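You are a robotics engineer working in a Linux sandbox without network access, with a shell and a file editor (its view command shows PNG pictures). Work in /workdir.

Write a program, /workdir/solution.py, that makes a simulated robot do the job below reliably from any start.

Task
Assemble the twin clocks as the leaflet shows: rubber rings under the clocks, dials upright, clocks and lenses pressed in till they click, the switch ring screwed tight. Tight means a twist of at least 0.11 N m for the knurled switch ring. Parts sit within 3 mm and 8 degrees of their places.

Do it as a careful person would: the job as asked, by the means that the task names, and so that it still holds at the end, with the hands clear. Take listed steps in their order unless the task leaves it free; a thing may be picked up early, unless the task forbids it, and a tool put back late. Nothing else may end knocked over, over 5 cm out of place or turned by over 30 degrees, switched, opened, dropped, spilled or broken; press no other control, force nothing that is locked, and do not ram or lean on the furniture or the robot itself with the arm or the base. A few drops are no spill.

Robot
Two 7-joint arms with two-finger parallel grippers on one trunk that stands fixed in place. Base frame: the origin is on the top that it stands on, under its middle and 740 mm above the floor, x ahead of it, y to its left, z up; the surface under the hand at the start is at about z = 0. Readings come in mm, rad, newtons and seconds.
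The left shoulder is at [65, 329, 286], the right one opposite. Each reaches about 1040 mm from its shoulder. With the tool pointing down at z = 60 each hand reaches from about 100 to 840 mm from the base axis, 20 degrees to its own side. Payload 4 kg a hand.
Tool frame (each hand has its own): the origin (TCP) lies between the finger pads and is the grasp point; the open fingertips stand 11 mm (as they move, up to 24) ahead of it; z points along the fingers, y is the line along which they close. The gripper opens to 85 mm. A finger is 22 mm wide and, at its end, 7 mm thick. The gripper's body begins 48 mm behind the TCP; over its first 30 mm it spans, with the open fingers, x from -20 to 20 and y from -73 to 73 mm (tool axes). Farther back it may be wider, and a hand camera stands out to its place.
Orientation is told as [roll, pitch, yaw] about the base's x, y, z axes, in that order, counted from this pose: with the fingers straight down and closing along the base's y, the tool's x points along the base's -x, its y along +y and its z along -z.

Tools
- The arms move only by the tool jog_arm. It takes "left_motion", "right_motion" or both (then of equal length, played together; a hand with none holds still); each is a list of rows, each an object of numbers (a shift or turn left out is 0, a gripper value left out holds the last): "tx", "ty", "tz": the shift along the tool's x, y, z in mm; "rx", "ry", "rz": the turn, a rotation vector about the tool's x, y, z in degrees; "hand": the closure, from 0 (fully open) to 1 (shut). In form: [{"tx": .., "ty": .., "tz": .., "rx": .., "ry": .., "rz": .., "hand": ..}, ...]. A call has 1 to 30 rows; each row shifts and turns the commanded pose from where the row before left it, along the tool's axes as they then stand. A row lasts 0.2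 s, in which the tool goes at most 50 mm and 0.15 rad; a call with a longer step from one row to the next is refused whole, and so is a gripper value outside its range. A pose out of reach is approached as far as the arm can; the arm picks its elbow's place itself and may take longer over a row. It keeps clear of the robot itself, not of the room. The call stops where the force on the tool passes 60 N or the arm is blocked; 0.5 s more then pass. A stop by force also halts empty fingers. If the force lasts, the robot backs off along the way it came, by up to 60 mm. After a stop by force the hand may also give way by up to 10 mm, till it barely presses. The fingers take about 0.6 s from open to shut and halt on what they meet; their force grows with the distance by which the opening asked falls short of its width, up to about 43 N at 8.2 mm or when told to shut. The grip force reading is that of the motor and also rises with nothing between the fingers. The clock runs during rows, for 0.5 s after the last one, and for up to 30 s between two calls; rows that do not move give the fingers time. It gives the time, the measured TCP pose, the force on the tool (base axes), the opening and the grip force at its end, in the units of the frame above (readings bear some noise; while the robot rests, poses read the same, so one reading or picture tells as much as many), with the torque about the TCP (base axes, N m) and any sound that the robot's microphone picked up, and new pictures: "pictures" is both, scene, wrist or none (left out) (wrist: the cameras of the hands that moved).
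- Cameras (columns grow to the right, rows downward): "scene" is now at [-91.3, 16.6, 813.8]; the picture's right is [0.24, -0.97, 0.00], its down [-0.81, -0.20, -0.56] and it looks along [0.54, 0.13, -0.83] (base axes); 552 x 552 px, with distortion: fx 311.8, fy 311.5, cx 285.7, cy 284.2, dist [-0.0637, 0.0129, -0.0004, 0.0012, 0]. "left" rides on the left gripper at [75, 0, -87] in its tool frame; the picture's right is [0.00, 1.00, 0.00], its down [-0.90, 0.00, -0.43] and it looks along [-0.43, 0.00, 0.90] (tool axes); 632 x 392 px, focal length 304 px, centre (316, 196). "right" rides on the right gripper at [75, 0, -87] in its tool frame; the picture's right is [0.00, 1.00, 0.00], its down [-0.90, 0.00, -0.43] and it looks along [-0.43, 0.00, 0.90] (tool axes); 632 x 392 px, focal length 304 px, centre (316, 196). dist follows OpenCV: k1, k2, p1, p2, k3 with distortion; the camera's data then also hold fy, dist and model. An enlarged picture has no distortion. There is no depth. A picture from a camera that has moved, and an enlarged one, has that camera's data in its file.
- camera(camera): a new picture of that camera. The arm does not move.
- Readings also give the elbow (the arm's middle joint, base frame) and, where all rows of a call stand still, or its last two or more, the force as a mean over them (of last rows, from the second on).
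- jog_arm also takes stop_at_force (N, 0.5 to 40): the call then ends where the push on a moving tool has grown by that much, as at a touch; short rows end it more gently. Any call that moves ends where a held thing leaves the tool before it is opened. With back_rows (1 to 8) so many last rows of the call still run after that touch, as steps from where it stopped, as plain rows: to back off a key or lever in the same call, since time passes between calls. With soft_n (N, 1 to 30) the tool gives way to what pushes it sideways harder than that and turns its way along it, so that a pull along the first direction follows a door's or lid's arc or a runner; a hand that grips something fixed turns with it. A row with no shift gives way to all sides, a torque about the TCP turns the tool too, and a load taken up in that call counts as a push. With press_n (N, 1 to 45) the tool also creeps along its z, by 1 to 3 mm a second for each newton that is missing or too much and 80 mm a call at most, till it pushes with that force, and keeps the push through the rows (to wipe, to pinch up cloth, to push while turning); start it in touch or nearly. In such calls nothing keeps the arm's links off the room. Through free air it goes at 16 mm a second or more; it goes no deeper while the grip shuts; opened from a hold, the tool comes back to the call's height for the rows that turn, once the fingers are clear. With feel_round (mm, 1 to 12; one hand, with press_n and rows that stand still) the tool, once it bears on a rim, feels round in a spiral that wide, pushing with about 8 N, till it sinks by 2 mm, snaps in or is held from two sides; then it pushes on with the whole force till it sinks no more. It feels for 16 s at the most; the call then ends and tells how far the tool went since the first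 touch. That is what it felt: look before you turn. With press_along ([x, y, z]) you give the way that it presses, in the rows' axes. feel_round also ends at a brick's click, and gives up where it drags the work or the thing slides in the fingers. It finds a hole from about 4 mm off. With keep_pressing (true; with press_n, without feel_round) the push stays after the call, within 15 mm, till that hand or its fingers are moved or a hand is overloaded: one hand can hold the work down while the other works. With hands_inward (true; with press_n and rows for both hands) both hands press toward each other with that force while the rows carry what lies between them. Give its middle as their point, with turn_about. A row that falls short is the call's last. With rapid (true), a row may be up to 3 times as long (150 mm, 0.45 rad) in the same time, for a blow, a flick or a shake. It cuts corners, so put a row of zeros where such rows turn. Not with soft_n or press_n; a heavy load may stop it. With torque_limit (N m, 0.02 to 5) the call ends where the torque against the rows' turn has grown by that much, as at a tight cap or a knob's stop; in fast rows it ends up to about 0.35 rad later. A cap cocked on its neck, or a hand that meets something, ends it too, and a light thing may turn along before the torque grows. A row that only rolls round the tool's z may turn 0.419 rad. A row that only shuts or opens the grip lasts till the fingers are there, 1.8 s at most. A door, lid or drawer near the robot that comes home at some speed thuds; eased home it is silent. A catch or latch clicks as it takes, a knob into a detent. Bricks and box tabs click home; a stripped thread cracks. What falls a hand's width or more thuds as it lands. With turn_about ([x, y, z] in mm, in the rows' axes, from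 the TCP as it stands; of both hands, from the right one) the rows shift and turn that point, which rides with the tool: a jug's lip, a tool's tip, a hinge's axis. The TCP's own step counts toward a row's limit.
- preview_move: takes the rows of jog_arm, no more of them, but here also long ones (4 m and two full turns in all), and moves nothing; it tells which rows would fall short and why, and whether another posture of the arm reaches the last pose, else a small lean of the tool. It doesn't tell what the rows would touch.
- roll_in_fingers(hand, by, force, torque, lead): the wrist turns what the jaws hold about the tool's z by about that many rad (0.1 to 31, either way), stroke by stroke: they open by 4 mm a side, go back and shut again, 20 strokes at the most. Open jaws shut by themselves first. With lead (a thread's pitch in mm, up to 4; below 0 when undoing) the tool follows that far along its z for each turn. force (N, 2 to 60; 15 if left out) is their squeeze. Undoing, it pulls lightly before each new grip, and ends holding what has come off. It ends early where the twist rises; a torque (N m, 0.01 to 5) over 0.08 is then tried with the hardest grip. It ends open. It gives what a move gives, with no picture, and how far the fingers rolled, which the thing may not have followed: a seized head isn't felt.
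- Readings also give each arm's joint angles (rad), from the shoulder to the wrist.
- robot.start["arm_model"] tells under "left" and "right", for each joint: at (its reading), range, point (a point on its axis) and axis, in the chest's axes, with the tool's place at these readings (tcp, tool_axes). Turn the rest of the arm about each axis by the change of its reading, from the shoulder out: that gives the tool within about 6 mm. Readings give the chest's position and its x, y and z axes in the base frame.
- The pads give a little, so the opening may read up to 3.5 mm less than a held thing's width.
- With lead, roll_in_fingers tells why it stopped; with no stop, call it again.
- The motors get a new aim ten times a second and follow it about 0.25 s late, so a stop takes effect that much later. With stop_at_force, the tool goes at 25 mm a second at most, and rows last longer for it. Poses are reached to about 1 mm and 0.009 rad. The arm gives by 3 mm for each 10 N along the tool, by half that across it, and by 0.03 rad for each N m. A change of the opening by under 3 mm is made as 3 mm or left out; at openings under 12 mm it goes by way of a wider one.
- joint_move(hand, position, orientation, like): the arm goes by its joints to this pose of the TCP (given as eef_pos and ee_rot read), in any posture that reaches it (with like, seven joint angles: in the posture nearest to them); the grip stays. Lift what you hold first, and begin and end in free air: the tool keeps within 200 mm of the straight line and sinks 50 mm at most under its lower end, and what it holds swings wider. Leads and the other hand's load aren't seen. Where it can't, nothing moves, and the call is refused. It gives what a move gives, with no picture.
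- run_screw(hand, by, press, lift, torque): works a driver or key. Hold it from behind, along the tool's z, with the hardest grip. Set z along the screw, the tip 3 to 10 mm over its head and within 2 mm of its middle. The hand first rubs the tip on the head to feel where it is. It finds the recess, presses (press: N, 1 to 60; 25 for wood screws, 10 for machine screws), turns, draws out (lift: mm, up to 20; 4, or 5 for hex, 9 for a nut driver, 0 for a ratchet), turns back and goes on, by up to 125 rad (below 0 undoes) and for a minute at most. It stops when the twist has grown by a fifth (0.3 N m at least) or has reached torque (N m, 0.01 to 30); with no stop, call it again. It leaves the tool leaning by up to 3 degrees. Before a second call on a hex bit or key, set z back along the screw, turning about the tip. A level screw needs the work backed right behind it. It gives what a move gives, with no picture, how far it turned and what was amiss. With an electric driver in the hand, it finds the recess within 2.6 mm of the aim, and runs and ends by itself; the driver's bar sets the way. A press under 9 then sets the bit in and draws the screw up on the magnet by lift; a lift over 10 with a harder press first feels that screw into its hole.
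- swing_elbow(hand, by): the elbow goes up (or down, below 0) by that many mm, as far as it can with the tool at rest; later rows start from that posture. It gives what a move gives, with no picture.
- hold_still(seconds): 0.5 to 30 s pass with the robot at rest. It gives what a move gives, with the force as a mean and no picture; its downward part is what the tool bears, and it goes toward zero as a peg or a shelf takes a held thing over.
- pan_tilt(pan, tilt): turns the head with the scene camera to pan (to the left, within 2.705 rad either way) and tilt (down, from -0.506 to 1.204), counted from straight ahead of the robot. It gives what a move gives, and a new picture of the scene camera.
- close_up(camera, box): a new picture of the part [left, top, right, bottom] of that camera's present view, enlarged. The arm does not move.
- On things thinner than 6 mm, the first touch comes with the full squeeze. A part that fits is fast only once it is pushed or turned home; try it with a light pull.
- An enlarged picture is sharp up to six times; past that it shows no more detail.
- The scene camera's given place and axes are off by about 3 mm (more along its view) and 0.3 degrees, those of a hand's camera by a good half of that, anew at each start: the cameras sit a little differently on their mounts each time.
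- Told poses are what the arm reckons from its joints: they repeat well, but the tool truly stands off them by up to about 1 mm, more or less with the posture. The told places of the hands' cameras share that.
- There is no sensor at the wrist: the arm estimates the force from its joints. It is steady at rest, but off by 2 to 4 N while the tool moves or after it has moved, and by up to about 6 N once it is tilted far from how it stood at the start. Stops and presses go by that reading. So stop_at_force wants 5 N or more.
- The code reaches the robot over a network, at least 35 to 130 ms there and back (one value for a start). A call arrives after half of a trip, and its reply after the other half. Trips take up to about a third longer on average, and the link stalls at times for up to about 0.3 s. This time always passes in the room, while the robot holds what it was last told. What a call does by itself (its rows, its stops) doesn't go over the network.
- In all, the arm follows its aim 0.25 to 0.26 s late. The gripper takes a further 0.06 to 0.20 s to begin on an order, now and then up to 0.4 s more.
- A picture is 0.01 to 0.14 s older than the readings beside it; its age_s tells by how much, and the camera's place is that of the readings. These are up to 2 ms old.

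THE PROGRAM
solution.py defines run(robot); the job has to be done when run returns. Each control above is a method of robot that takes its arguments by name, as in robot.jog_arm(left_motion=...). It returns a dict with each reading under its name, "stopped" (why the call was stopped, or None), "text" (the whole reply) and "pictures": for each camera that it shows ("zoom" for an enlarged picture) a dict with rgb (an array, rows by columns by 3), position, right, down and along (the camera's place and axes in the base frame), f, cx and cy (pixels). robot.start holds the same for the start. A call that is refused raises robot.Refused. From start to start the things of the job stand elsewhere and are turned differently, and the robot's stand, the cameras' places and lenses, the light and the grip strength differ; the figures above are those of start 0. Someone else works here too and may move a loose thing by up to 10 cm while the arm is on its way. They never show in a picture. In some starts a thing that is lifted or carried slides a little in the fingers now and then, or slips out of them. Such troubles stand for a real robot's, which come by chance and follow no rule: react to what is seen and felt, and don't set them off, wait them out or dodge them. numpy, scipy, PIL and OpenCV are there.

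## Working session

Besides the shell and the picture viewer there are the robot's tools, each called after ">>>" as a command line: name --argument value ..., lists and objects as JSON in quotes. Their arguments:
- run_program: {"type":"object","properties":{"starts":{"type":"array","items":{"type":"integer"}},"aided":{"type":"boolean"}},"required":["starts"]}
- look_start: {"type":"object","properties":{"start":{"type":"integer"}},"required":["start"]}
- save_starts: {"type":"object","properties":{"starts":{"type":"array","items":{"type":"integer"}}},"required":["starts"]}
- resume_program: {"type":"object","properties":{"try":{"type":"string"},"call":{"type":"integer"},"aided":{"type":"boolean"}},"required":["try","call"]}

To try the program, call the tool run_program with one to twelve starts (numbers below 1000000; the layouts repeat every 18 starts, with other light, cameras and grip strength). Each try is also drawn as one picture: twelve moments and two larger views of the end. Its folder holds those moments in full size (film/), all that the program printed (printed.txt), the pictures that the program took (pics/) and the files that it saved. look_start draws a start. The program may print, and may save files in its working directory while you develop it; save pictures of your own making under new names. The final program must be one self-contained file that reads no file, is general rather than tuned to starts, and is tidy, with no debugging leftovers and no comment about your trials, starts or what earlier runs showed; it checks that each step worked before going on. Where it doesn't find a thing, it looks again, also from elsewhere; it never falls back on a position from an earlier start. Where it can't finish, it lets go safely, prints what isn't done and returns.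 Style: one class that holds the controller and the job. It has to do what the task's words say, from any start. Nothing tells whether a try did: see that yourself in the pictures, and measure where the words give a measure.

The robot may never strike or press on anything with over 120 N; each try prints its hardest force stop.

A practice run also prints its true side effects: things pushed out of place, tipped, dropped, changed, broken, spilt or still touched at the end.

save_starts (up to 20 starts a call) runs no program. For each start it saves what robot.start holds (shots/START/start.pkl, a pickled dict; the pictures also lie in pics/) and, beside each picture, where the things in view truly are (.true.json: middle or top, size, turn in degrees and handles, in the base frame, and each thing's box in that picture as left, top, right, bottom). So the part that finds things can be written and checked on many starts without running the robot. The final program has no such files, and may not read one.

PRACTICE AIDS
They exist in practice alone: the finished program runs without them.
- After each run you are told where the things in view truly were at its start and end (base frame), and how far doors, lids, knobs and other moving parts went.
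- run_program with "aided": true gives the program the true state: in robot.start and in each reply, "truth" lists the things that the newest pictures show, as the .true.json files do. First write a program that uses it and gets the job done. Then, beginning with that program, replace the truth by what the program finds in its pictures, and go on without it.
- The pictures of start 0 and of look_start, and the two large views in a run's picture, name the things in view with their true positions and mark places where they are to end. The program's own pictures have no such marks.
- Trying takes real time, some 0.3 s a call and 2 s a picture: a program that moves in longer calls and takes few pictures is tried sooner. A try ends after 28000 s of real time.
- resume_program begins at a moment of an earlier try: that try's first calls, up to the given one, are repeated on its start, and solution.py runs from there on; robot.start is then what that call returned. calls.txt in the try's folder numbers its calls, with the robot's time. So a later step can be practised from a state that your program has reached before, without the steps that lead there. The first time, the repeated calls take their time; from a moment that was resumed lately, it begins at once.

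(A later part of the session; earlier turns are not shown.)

View /workdir/v/a.png

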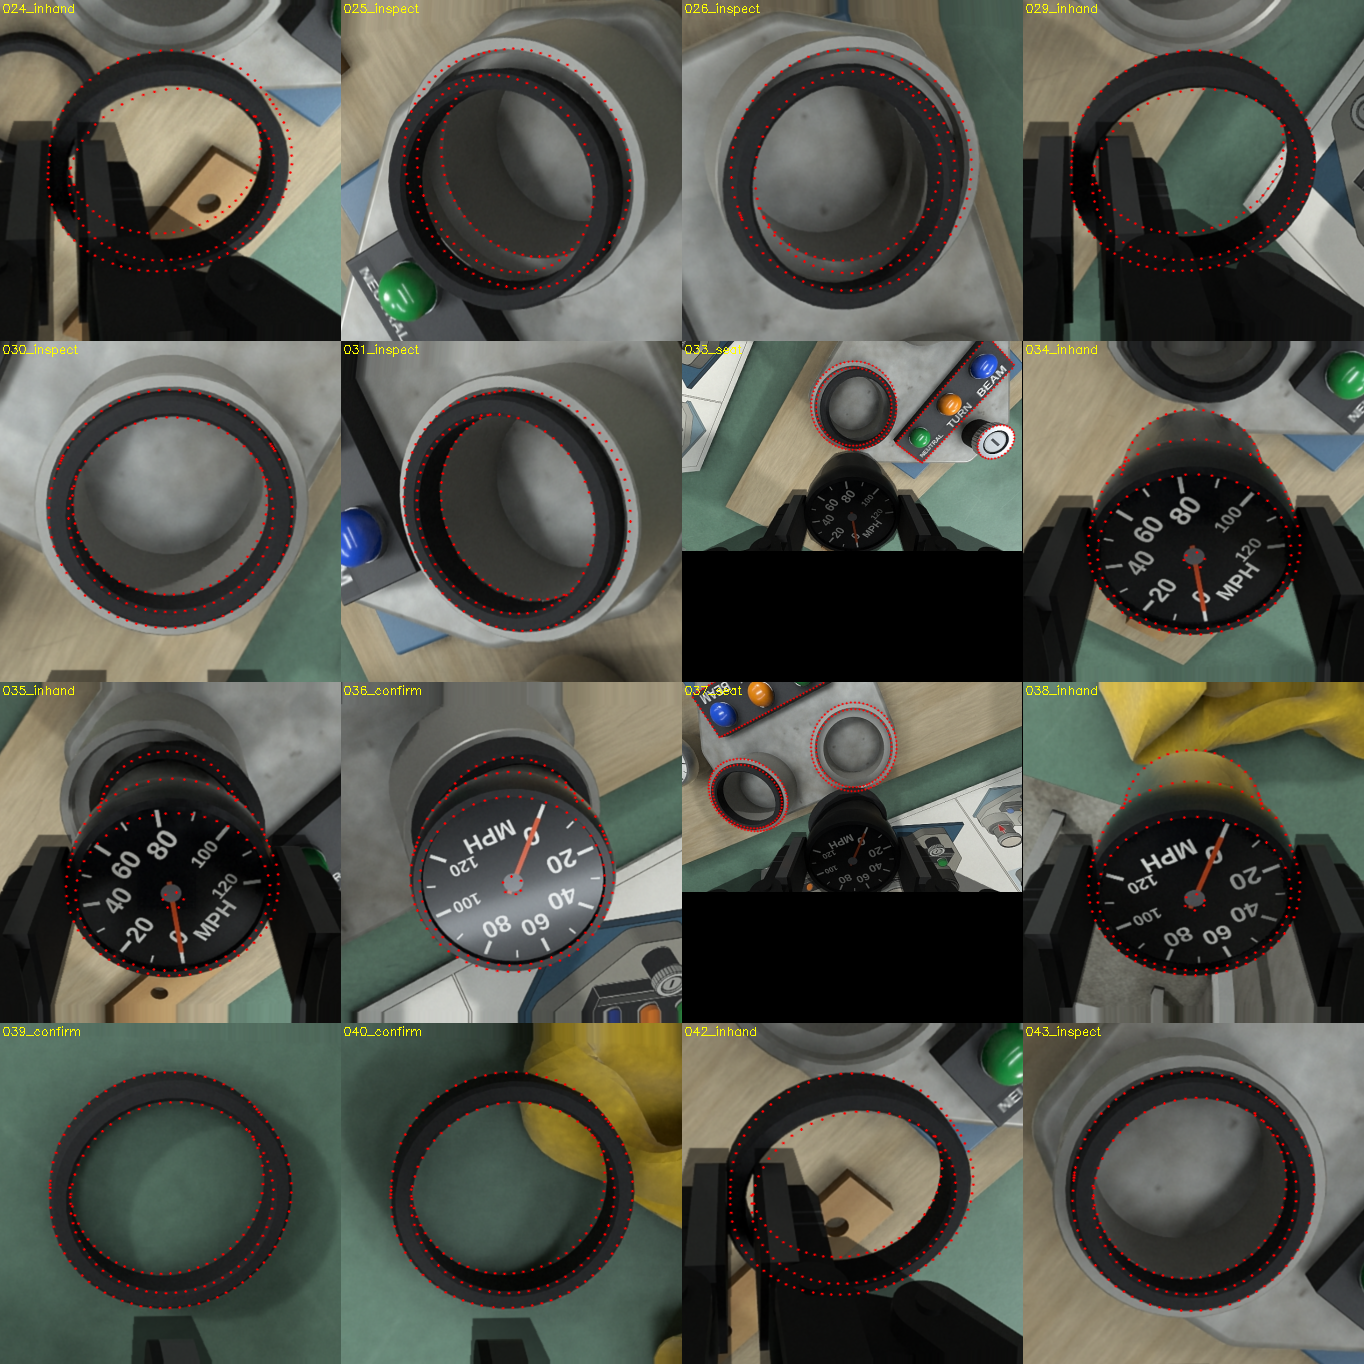

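```bash
cd /workdir && cat src/55_search.py; grep -h "^sits? rubber" runs/03[256]*/log.txt runs/029*/log.txt runs/02[34]*/log.txt | sed 's/.*clock//' | awk -F'[][]' '{print $4 " |" $3 " | " $2}' | sort -n | head -24
```

```text
    def ease(self, hand, position, rotation=TOOL_DOWN):
        """How easily, up to 1, a hand reaches a pose; below 0 if it does not."""
        return min(self.reach_margin(hand, position, rotation) / 100, 1)

    def hands_for(self, point):
        return sorted(HANDS, key=lambda hand: -self.ease(hand, point + 60 * UP) - 1e-4 * SIDE[hand] * (point[1] - 200))

    def two_views(self, point, radius, hands):
        for hand in hands:
            self.use(hand)
            views = self.look_at(hand, point, radius)
            views += self.look_at(hand, point, radius, views) if views else []
            if len(views) == 2:
                return views
        return []

    @staticmethod
    def upright(part):
        return angle_between(part.axis, UP) < 7 * DEG

    @staticmethod
    def plausible(part):
        edges, shades = part.scores.mean(0)
        if KIND[part.name] == "lens" and part.axis[2] > -0.5 and shades < 0.15:
            return False
        return edges > 0.36 and part.score > 0.6

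    def settled(self, part):
        """Puts a part that lies all but on the ground right onto it."""
        corners = SHAPES[part.name].corners @ swing(UP, part.axis).T + part.centre
        lowest = corners[corners[:, 2].argmin()]
        gap = lowest[2] - self.height_at(lowest)
        if abs(gap) < 2.5 and lowest[2] < 30:
            part.centre = part.centre - gap * UP
        return part

    def examine(self, seat, point):
        """The pose of a seat's part near a point, from close by; None if it is not there."""
        name = seat.part
        radius = SHAPES[name].size + 14
        levels = {0.0, BOARD_TOP, *self.height_at(point + circle(0, 0, 0, 10, 4)).tolist()}
        if np.linalg.norm(point - self.seat_centre(seat)) < 25:
            levels = {seat.foot + 1.5, seat.mouth}
        levels = [level for level in levels if abs(level + SHAPES[name].height / 2 - point[2]) < 45]
        views = self.two_views(point, radius, self.hands_for(point))
        if not views or not levels:
            return None
        part = self.recognise(name, views, point, 20, levels)
        if part.score > 0.45 and not (self.upright(part) and self.plausible(part)):
            views += self.look_at(views[0].camera, part.centre, radius, views)
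            part = self.recognise(name, views, part.centre, 12, levels)
        log("examine", name, point, "->", part.centre, part.axis, part.scores.ravel())
        miss = part.centre - self.seat_centre(seat)
        if not self.plausible(part) or np.linalg.norm(miss[:2]) < 12 and miss[2] < -5:
            return None
        part = self.settled(part)
        part.views, part.needle = views, None
        if name == "switch ring":
            part.axis = self.ring_topside(views, part)
        if KIND[name] == "clock" and self.upright(part):
            part.needle, clarity, identity = self.read_dial(views, part)
            log("dial", np.arctan2(*part.needle[1::-1]) / DEG, clarity, identity)
            if clarity < 0.08 or identity != name:
                return None
        return part

    def wide_views(self, hand):
        """Pictures of one half of the bench from a raised hand."""
        self.use(hand)
        views, side = [], SIDE[hand]
        for x, y, z, yaw in ((200, 130, 420, 0), (270, 100, 400, 90)):
            rotation = turn(UP, side * yaw * DEG) @ TOOL_DOWN
            if self.travel(hand, [x, self.board[1] + side * y, z] - rotation @ CAMERA_AT, rotation):
                views.append(self.picture(hand))
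        self.park(hand)
        return views

    def candidates(self, name, views, on_housing=False, strictness=1.0):
        """Points worth a closer look for a part, the likeliest first."""
        points = []
        for sign in SIGNS[name]:
            found = [spot for view in views for spot in self.sightings(view, sign, on_housing)
                     if spot.score > sign[-1] * strictness]
            dial = {"black clock": 0.3, "white clock": -0.1}.get(name, 0)
            points += [spot.point for spot in sorted(found, key=lambda spot: -spot.score - dial * spot.darkness)]
        return points

    def changes(self, name, near):
        """Points where something has turned up since a part was last taken: on the ground, and propped higher."""
        shape, points = SHAPES[name], []
        for before, now in zip(self.earlier_overview, self.overview):
            change = np.linalg.norm(cv2.GaussianBlur(self.log_colour(now) - self.log_colour(before), None, 1.2), axis=2)
            new = (change > 0.2) * self.shade(now, "taken") * self.masked(now, self.blocking(True)).seen > 0.5
            patches = cv2.morphologyEx(new.astype(np.uint8), cv2.MORPH_CLOSE, np.ones((7, 7), np.uint8))
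            _, _, stats, middles = cv2.connectedComponentsWithStats(patches)
            for area, pixel in zip(stats[1:, cv2.CC_STAT_AREA], middles[1:]):
                point = self.grounded(now, pixel, min(shape.radius, shape.height / 2))
                if area * (np.linalg.norm(point - now.position) / now.focal) ** 2 > 0.2 * shape.area:
                    points.append(point)
        for point in sorted(points, key=lambda point: np.linalg.norm(point - near))[:6]:
            yield point
            if point[2] > 60:
                yield point + 32 * unit(self.head_view.position - point)

    def leads(self, seat):
        """Ever less likely places to look for a part."""
        name, views = seat.part, list(self.overview)
        last, home = self.last_seen.get(name), self.seat_centre(seat)
        if seat.label in self.begun or last is not None and np.linalg.norm((last - home)[:2]) < 35:
            yield home
        likely = self.candidates(name, views)[:3]
        if last is not None:
            yield from (point for point in likely if np.linalg.norm(point - last) < 120)
            yield from self.changes(name, last)
            yield last
        yield from likely
        self.survey()
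        yield from self.candidates(name, self.overview)[:4]
        for hand in HANDS:
            views += self.wide_views(hand)
            yield from self.candidates(name, views[-2:])[:4]
        yield from self.candidates(name, views, on_housing=True)[:4]
        yield home
        self.survey()
        views += [self.head_zoom(x, y) for x in (-150, 130) for y in (-400, 0, 400)]
        yield from self.candidates(name, views, strictness=0.5)[:8]

    def find(self, seat):
        tried = [self.seat_centre(other) for other in self.fitted if KIND[other.part] == KIND[seat.part]]
        for point in self.leads(seat):
            if all(np.linalg.norm(point - other) > 16 for other in tried):
                tried.append(point)
                part = self.examine(seat, point)
                if part and all(np.linalg.norm(part.centre - self.seat_centre(other)) > 8
                                for other in self.fitted if other.part == seat.part):
                    return part
        raise Setback(f"no {seat.part} is to be seen")

0.58 0.19 0.57 0.14 | 1.97  | 0.18 0.83 1.07
0.83 0.4  0.78 0.44 | 1.37  | -0.33  0.39 -0.77
0.84 0.41 0.84 0.18 | 0.95  | -1.06  0.02 -0.16
0.85 0.46 0.84 0.35 | 1.0  |  1.01  0.24 -0.42
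0.85 0.52 0.83 0.39 | 0.47  | -0.25 -0.18 -0.49
0.85 0.54 0.8  0.53 | 1.31  |  0.89  0.67 -1.3 
0.86 0.13 0.83 0.24 | 0.4  |  0.1   0.09 -0.19
0.86 0.35 0.82 0.07 | 0.38  |  0.48 -0.05 -0.14
0.86 0.4  0.75 0.3  | 0.6  | 1.1  0.23 0.2 
0.86 0.43 0.84 0.49 | 0.58  |  0.68 -0.44 -0.13
0.86 0.46 0.77 0.27 | 0.39  |  0.5  -0.12  0.22
0.86 0.5  0.8  0.26 | 0.84  | 0.04 0.05 0.1 
0.86 0.51 0.78 0.33 | 0.52  | -1.08  0.36  0.15
0.86 0.53 0.84 0.33 | 0.84  | -0.79  0.09  0.24
0.87 0.23 0.72 0.24 | 0.48  |  1.04 -0.66  0.16
0.87 0.39 0.83 0.16 | 0.9  |  1.06 -0.47  0.27
0.87 0.42 0.8  0.41 | 0.64  | -0.01 -0.23 -0.3 
0.87 0.44 0.8  0.34 | 1.15  | -0.81  0.24 -0.36
0.87 0.46 0.86 0.37 | 0.52  | -0.61 -0.37 -0.46
0.87 0.49 0.84 0.42 | 0.38  |  0.58 -0.37 -0.39
0.87 0.51 0.81 0.32 | 0.58  |  0.12  0.02 -0.87
0.87 0.52 0.83 0.45 | 0.78  |  0.66  0.22 -0.21
0.88 0.35 0.8  0.43 | 1.19  | -0.52  0.41 -0.43
0.88 0.46 0.83 0.34 | 1.53  | 0.59 0.63 0.15
```

```bash
cd /workdir && for f in runs/032*/log.txt runs/029*/log.txt runs/024*/log.txt; do awk '/^----- /{r=($2=="rubber")} r&&/^(in hand|   TRUE|enter foot|felt)/' $f | sed -E 's/lower.*//; s/ yaw.*//; s/(enter foot [0-9.]+).*/\1/' | tr '\n' ' ' | sed 's/in hand/\nin hand/g' | sed -E 's/ +/ /g'; done | cut -c1-150; echo; for f in runs/035*/log.txt runs/036*/log.txt; do awk '/^----- /{r=($2=="rubber")} r&&/^(in hand|enter foot|felt)/' $f | sed -E 's/lower.*//; s/ yaw.*//; s/(enter foot [0-9.]+).*/\1/' | tr '\n' ' ' | sed 's/in hand/\nin hand/g' | sed -E 's/ +/ /g'; done
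```

```text
in hand [ 0.31 -0.5 0.23] [0.6 0.33] TRUE [-0.11 -1.53 -0.65] tilt 1 enter foot 94.63 TRUE [1.42 0.54 0. ] tilt 0 
in hand [ 0.3 -0.15 0.08] [0.55 0.36] TRUE [-0.03 -1.09 -0.65] tilt 1 enter foot 97.17 TRUE [0.53 0.35 0. ] tilt 0 
in hand [-1.64 0.49 0.65] [0.54 0.33] TRUE [-0.2 1.15 -0.44] tilt 1 enter foot 94.86 TRUE [ 0.47 -0.18 0. ] tilt 0 
in hand [-0.27 0.29 1.37] [0.42 0.33] TRUE [ 0.89 1.35 -1.3 ] tilt 33 
in hand [-0.1 -0.37 -1.29] [0.5 0.33] TRUE [-0.23 -1.09 -0.12] tilt 2 enter foot 95.15 TRUE [1.39 0.15 0. ] tilt 0 
in hand [-1.74 -0.35 0.44] [0.42 0.31] TRUE [-0.41 -1.08 -0.45] tilt 1 enter foot 95.19 TRUE [ 0.55 -0.34 0. ] tilt 0 
in hand [-0.37 -0.78 0.13] [0.51 0.33] TRUE [-0.24 -0.49 -0.7 ] tilt 1 enter foot 95.17 TRUE [-0.18 -0.17 0. ] tilt 0 
in hand [-0.04 -0.54 2.21] [0.54 0.31] TRUE [ 0. -0.93 0.75] tilt 1 enter foot 97.47 felt foot 91.92 TRUE [-0.97 -0.29 0. ] tilt 0 
in hand [-0.07 -0.78 -1.82] [0.5 0.29] TRUE [ 0.21 -0.81 -1.48] tilt 3 enter foot 95.71 TRUE [-0.19 -0.34 0. ] tilt 0 
in hand [-0.36 -0.52 -0.17] [0.54 0.35] TRUE [-0.43 -1.51 0.05] tilt 1 enter foot 94.92 TRUE [ 1.77 -0.21 0. ] tilt 0 
in hand [-0.5 -0.46 -2.33] [0.54 0.31] TRUE [-0.8 -1.14 -0.67] tilt 1 enter foot 96.19 TRUE [ 1.97 -0.34 0. ] tilt 0 
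in hand [-0.5 0.39 0.54] [0.51 0.34] TRUE [ 0.18 1.71 -0.22] tilt 1 enter foot 95.22 TRUE [ 0.14 -0.97 0. ] tilt 0 
in hand [-0.5 -0.71 -1.41] [0.54 0.35] TRUE [-1.71 -0.31 -0.4 ] tilt 1 enter foot 95.67 TRUE [-1.28 -1.3 0. ] tilt 0 
in hand [0.18 0.14 0.97] [0.59 0.25] TRUE [ 0.8 -1.88 0.25] tilt 0 enter foot 94.96 TRUE [1.86 0.02 0. ] tilt 0 
in hand [ 0.21 0.12 -1.06] [0.53 0.21] TRUE [ 0.53 -1.52 -0.13] tilt 1 enter foot 95.69 TRUE [ 1.63 -0.21 0. ] tilt 0 
in hand [-0.28 -0.82 1.23] [0.5 0.36] TRUE [ 1.15 -1.97 -0.67] tilt 1 enter foot 94.79 TRUE [-0.5 1.11 0. ] tilt 0 
in hand [-0.47 -1.63 -1.11] [0.53 0.33] TRUE [-0.74 -2.08 -0.57] tilt 1 enter foot 96.59 TRUE [0.41 0.39 2. ] tilt 4 
in hand [ 0.8 -0.4 0.31] [0.49 0.36] TRUE [ 1.64 -1.66 -0.27] tilt 0 enter foot 96.91 TRUE [0.62 0.74 0. ] tilt 0 
in hand [-0.16 -0.87 -1.31] [0.52 0.31] TRUE [-0.2 -1.18 -0.54] tilt 1 enter foot 95.38 TRUE [-1.02 0.14 0. ] tilt 0 
in hand [-1.18 -1.47 -2.22] [0.53 0.28] TRUE [-1.07 -1.86 -1.32] tilt 1 enter foot 96.08 TRUE [ 0.43 -0.67 0. ] tilt 0 
in hand [-0.83 -1.06 -0.76] [0.56 0.32] TRUE [-0.8 -2.37 -0.06] tilt 1 enter foot 95.21 TRUE [ 1.25 -1.31 0. ] tilt 0 
in hand [-0.03 -0.39 0.28] [0.26 0.01] TRUE [ 1.27 -1.79 5.09] tilt 9 enter foot 94.92 TRUE [ 0.58 -0.82 2. ] tilt 5 
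in hand [-0.24 -0.66 -0.93] [0.49 0.31] TRUE [-1.17 -0.91 -0.65] tilt 1 enter foot 95.01 TRUE [1.89 0.5 0. ] tilt 0 
in hand [-0.77 0.5 1.54] [0.54 0.35] TRUE [0.2 1.32 0.05] tilt 0 enter foot 95.25 TRUE [ 0.7 -0.2 0. ] tilt 0 
in hand [-0.22 -0.36 0.39] [0.51 0.33] TRUE [ 0.39 -0.61 -0.45] tilt 2 enter foot 95.12 TRUE [-0.45 0.38 0. ] tilt 0 
in hand [-0.33 -1.38 -1.51] [0.46 0.27] TRUE [ 0.43 -2.56 -0.32] tilt 5 enter foot 96.83 TRUE [1.63 0.29 0. ] tilt 0 
in hand [ 0.26 0.27 -0.12] [0.49 0.35] TRUE [-0.23 -1.34 -0.54] tilt 2 enter foot 94.79 TRUE [-1.52 -0.16 0. ] tilt 0 
in hand [-0.87 -1.63 -1.24] [0.53 0.32] TRUE [-0.31 -0.86 -1.12] tilt 3 enter foot 95.34 TRUE [ 0.48 -0.27 0. ] tilt 0 
in hand [-0.92 0.36 0.98] [0.47 0.34] TRUE [ 0.62 1.82 -0.71] tilt 33 
in hand [-0.68 -0.14 -0.45] [0.56 0.33] TRUE [-1.67 -0.39 -0.64] tilt 1 enter foot 95.39 TRUE [-0.44 -0.77 0. ] tilt 0 
in hand [ 0.8 -2.01 0.09] [0.47 0.31] TRUE [ 1.4 -1.42 0.16] tilt 4 enter foot 95.57 TRUE [-0.04 0.49 0. ] tilt 0 
in hand [-0.84 -0.27 0.97] [0.48 0.35] TRUE [ 0.68 -0.65 -0.6 ] tilt 2 enter foot 95.98 TRUE [-0.68 0.04 0. ] tilt 0 
in hand [0.26 0.34 0.58] [0.55 0.34] TRUE [1.19 0.67 0.53] tilt 1 enter foot 95.45 TRUE [0.44 0.16 0. ] tilt 0 
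in hand [-1.94 0.19 -1.25] [0.48 0.36] TRUE [-0.46 0.91 -1.21] tilt 37 
in hand [-0.14 -0.57 -1.84] [0.48 0.37] TRUE [ 1.79 -0.86 -0.3 ] tilt 1 enter foot 96.93 TRUE [-1.5 -2.01 0. ] tilt 0 
in hand [ 0.39 -0.44 -0.1 ] [0.56 0.35] TRUE [ 0.61 -1.22 -0.35] tilt 1 enter foot 94.42 TRUE [0.67 0.13 0. ] tilt 0 
in hand [-0.17 -0.31 0.08] [0.56 0.37] TRUE [-0.27 -1.15 -0.48] tilt 1 enter foot 95.82 TRUE [ 1.3 -0.16 0. ] tilt 0 


in hand [-0.5 -0.22 0.85] [0.48 0.27] enter foot 97.31 felt foot 92.45 
in hand [-0.09 -0.35 -0.45] [0.59 0.29] enter foot 96.39 
in hand [ 0.56 -0. 2.83] [0.53 0.33] enter foot 95.68 
in hand [ 0.28 -0.02 -1.01] [0.46 0.28] enter foot 95.11 
in hand [-0.12 0.89 -0.9 ] [0.54 0.33] enter foot 96.72 
in hand [ 0.13 -1.23 0.14] [0.54 0.35] enter foot 95.98 
in hand [ 0.21 -0.25 0.79] [0.58 0.34] enter foot 95.51 
in hand [ 0.19 -1.08 -0.65] [0.5 0.36] enter foot 95.65 
in hand [-0.24 -0.22 0.95] [0.5 0.3] enter foot 95.6 
in hand [-0.47 -2.01 -1.41] [0.51 0.33] enter foot 97.34 felt foot 95.4 
in hand [ 0.38 -0.3 -0.64] [0.5 0.31] enter foot 94.23 
in hand [ 1.33 -0.12 0.12] [0.56 0.34] enter foot 96.14 
in hand [-0.91 0.52 0.26] [0.51 0.33] enter foot 97.37 felt foot 93.39 
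in hand [ 0.15 -1.02 -0.15] [0.54 0.33] enter foot 95.41 
in hand [-0.16 -1.52 -2.5 ] [0.45 0.24] enter foot 98.22 felt foot 100.75 
in hand [-0.09 -0.16 -1.73] [0.48 0.29] enter foot 95.28 
in hand [-0.18 0.01 -0.2 ] [0.64 0.41] 
in hand [-0.33 -0.31 0.63] [0.5 0.3] enter foot 97.7 felt foot 93.28 
in hand [-0.16 0.1 -0.24] [0.59 0.33] enter foot 95.7 
in hand [-0.74 0.14 -0.42] [0.5 0.36] 
in hand [-0.28 -0.48 0.23] [0.57 0.34] enter foot 95.62 
in hand [ 0.12 0.4 -0.31] [0.54 0.32] enter foot 94.9 
in hand [ 0.04 -0.4 -0.5 ] [0.44 0.27] enter foot 99.39 felt foot 93.82 
in hand [-0.42 -0.64 -0.05] [0.48 0.33] enter foot 95.68 
in hand [ 1.42 -1.83 -0.68] [0.54 0.34] enter foot 94.72 
in hand [ 0.41 -1.26 -0.7 ] [0.52 0.3 ] enter foot 95.5 
in hand [-0.49 -0.27 -0.56] [0.55 0.37] enter foot 95.07 
in hand [-0.49 -1.44 -0.15] [0.5 0.32] enter foot 94.61 
in hand [ 0.04 -0.46 1.32] [0.53 0.35] enter foot 94.88 
in hand [-0.07 -0.03 -1.1 ] [0.56 0.3 ] enter foot 95.28 
in hand [ 0.54 -0.44 0.55] [0.55 0.33] enter foot 97.08 
in hand [-0.08 -0.64 0.77] [0.53 0.34] enter foot 95.4 
in hand [-2.18 0.24 -0.18] [0.44 0.33] 
in hand [-1.01 0.03 -1.36] [0.54 0.29] enter foot 95.16 
in hand [ 0.15 -1.35 -0.16] [0.5 0.33] enter foot 95.43 
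in hand [ 0.15 -1.08 -0.44] [0.51 0.34] enter foot 95.08 
in hand [-0.65 -0.21 -0.48] [0.55 0.34] enter foot 95.23 
in hand [-0.62 -0.51 -1.05] [0.48 0.33] enter foot 96.33 
in hand [-1.04 -0.32 1.44] [0.48 0.3 ] enter foot 97.87 felt foot 92.1 
in hand [0.25 0.55 1.43] [0.57 0.33] enter foot 96.82 
```

```bash
cd /workdir && for k in "switch" ".* lens" "[a-z]* clock \["; do echo $k; grep -hE "^sits\? $k" runs/03[256]*/log.txt | grep -v rubber | sed -E 's/^sits\? [a-z]+ [a-z]+//' | awk -F'[][]' '{split($4,a," "); print (a[1]+a[3])/2, "|" $4 " |" $3 " | " $2}' | sort -n | head -5; done; grep -h "^examine rubber" runs/03[56]*/log.txt | sed 's/.*->//' | awk -F'[][]' '{print $4 " | " $6}' | sort -k3 -n | uniq | head -12; cat src/40_bench.py
```

```text
switch
0.595 |0.64 0.37 0.55 0.35 | 1.39  |  0.25 -0.3   0.2 
0.605 |0.48 0.45 0.73 0.4  | 0.72  | -0.95  0.97  0.17
0.615 |0.67 0.45 0.56 0.4  | 1.13  | -0.11 -0.11  1.37
0.625 |0.67 0.45 0.58 0.4  | 0.4  | -0.36  0.35  0.53
0.635 |0.62 0.3  0.65 0.35 | 0.86  |  0.14 -0.85  0.92
.* lens
0.645 |0.64 0.43 0.65 0.47 | 0.59  | -0.14  0.71  2.09
0.66 |0.68 0.46 0.64 0.48 | 0.12  | 0.2  0.27 1.45
0.665 |0.68 0.41 0.65 0.48 | 0.4  | 0.09 0.4  2.21
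0.67 |0.71 0.45 0.63 0.47 | 0.5  | 0.16 0.33 1.3 
0.67 |0.72 0.46 0.62 0.49 | 0.36  | 0.02 0.1  0.66
build.sh data dev final.py pics runs shots solution.py src src_v29 src_v32 src_v35 start0 v clock \[
0.55 |0.6  0.52 0.5  0.54 | 0.8  |  0.42 -0.21  0.27
0.625 |0.62 0.54 0.63 0.53 | 1.68  | -0.06  0.25  0.51
0.655 |0.66 0.54 0.65 0.54 | 0.84  |  0.24  0.26 -0.02
0.66 |0.67 0.53 0.65 0.54 | 1.47  | -0.31  0.35  0.17
0.665 |0.7  0.54 0.63 0.53 | 1.1  | 0.05 0.09 0.42
 0.83 -0.04  0.56 |  0.22 -0.51  0.43 -0.03
-0.79 -0.26  0.56 |  0.18 -0.1   0.2   0.3 
0.55 0.04 0.83 | 0.83 0.52 0.76 0.55 0.78 0.52
0.54 0.03 0.84 | 0.78 0.48 0.8  0.54 0.82 0.51
0.51 0.01 0.86 | 0.8  0.53 0.74 0.53 0.78 0.52
0.46 0.   0.89 | 0.82 0.53 0.77 0.49 0.79 0.5 
 0.12 -0.29  0.95 |  0.38  0.01  0.33  0.31  0.5  -0.36
0.32 0.02 0.95 |  0.01 -0.43  0.   -0.36
 0.11 -0.27  0.96 |  0.42  0.24  0.36  0.26  0.49 -0.41
-0.04  0.23  0.97 | 0.88 0.49 0.88 0.46 0.88 0.48
 0.2  -0.01  0.98 |  0.55 -0.6   0.74 -0.59
 0. -0.  1. | 0.87 0.42 0.92 0.42
    # ----------------------------------------------------------------- bench

    @staticmethod
    def placed(place, points):
        """Points of a thing that stands flat at (x, y, heading), in the room."""
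        return np.asarray(points, float) @ cv2.Rodrigues(UP * place[2])[0].T + [place[0], place[1], 0]

    def spot_flat(self, views, model, around, span, headings, grain):
        """The best (x, y, heading) for a flat-standing thing near a point, with its score."""
        points = model.edges[0]
        anchor = np.r_[around[:2], points[:, 2].mean()]
        size = np.linalg.norm(points[:, :2], axis=1).max() + span + 20
        steps = np.arange(-span, span + 1, grain)
        places = anchor + lattice(steps, steps, [0])
        scores = np.zeros((len(headings), len(places)))
        for view in views:
            view = self.redrawn(view, anchor, size, grain, -UP)
            features = self.features(view, model.shades, 1.2)
            for row, angle in zip(scores, headings):
                place = (*anchor[:2], angle)
                edges = (self.placed(place, points), self.placed((0, 0, angle), model.edges[1]), 1.5)
                patches = [(self.placed(place, patch), shares) for patch, shares in model.patches]
                row += self.votes(view, features, self.pattern(view, edges, patches), anchor, places) / len(views)
        row, column = np.unravel_index(scores.argmax(), scores.shape)
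        return np.r_[places[column, :2], headings[row]], float(scores.max())

    def fit_flat(self, views, model, place, reaches, grain, slack=(5, 5, 0.1), mount_slack=(1e-4,) * 6):
        """Refines a flat-standing thing's place, and with it the mount of the camera that took the views."""
        camera, (points, tangents) = views[0].camera, model.edges
        anchor = np.r_[place[:2], points[:, 2].mean()]
        size = np.linalg.norm(points[:, :2], axis=1).max() * 1.2 + 10

        def edges_for(view, values, _):
            turned = self.placed((0, 0, values[2]), tangents)
            return self.remount(view, values[3:]), self.placed(values, points), turned, None

        values, quality = self.fit_edges([self.redrawn(view, anchor, size, grain) for view in views], edges_for,
                                         np.r_[place, self.mount[camera]], reaches, np.r_[slack, mount_slack])
        self.mount[camera] = values[3:]
        for view in views:
            self.remount(view, values[3:])
        return values[:3], quality
```

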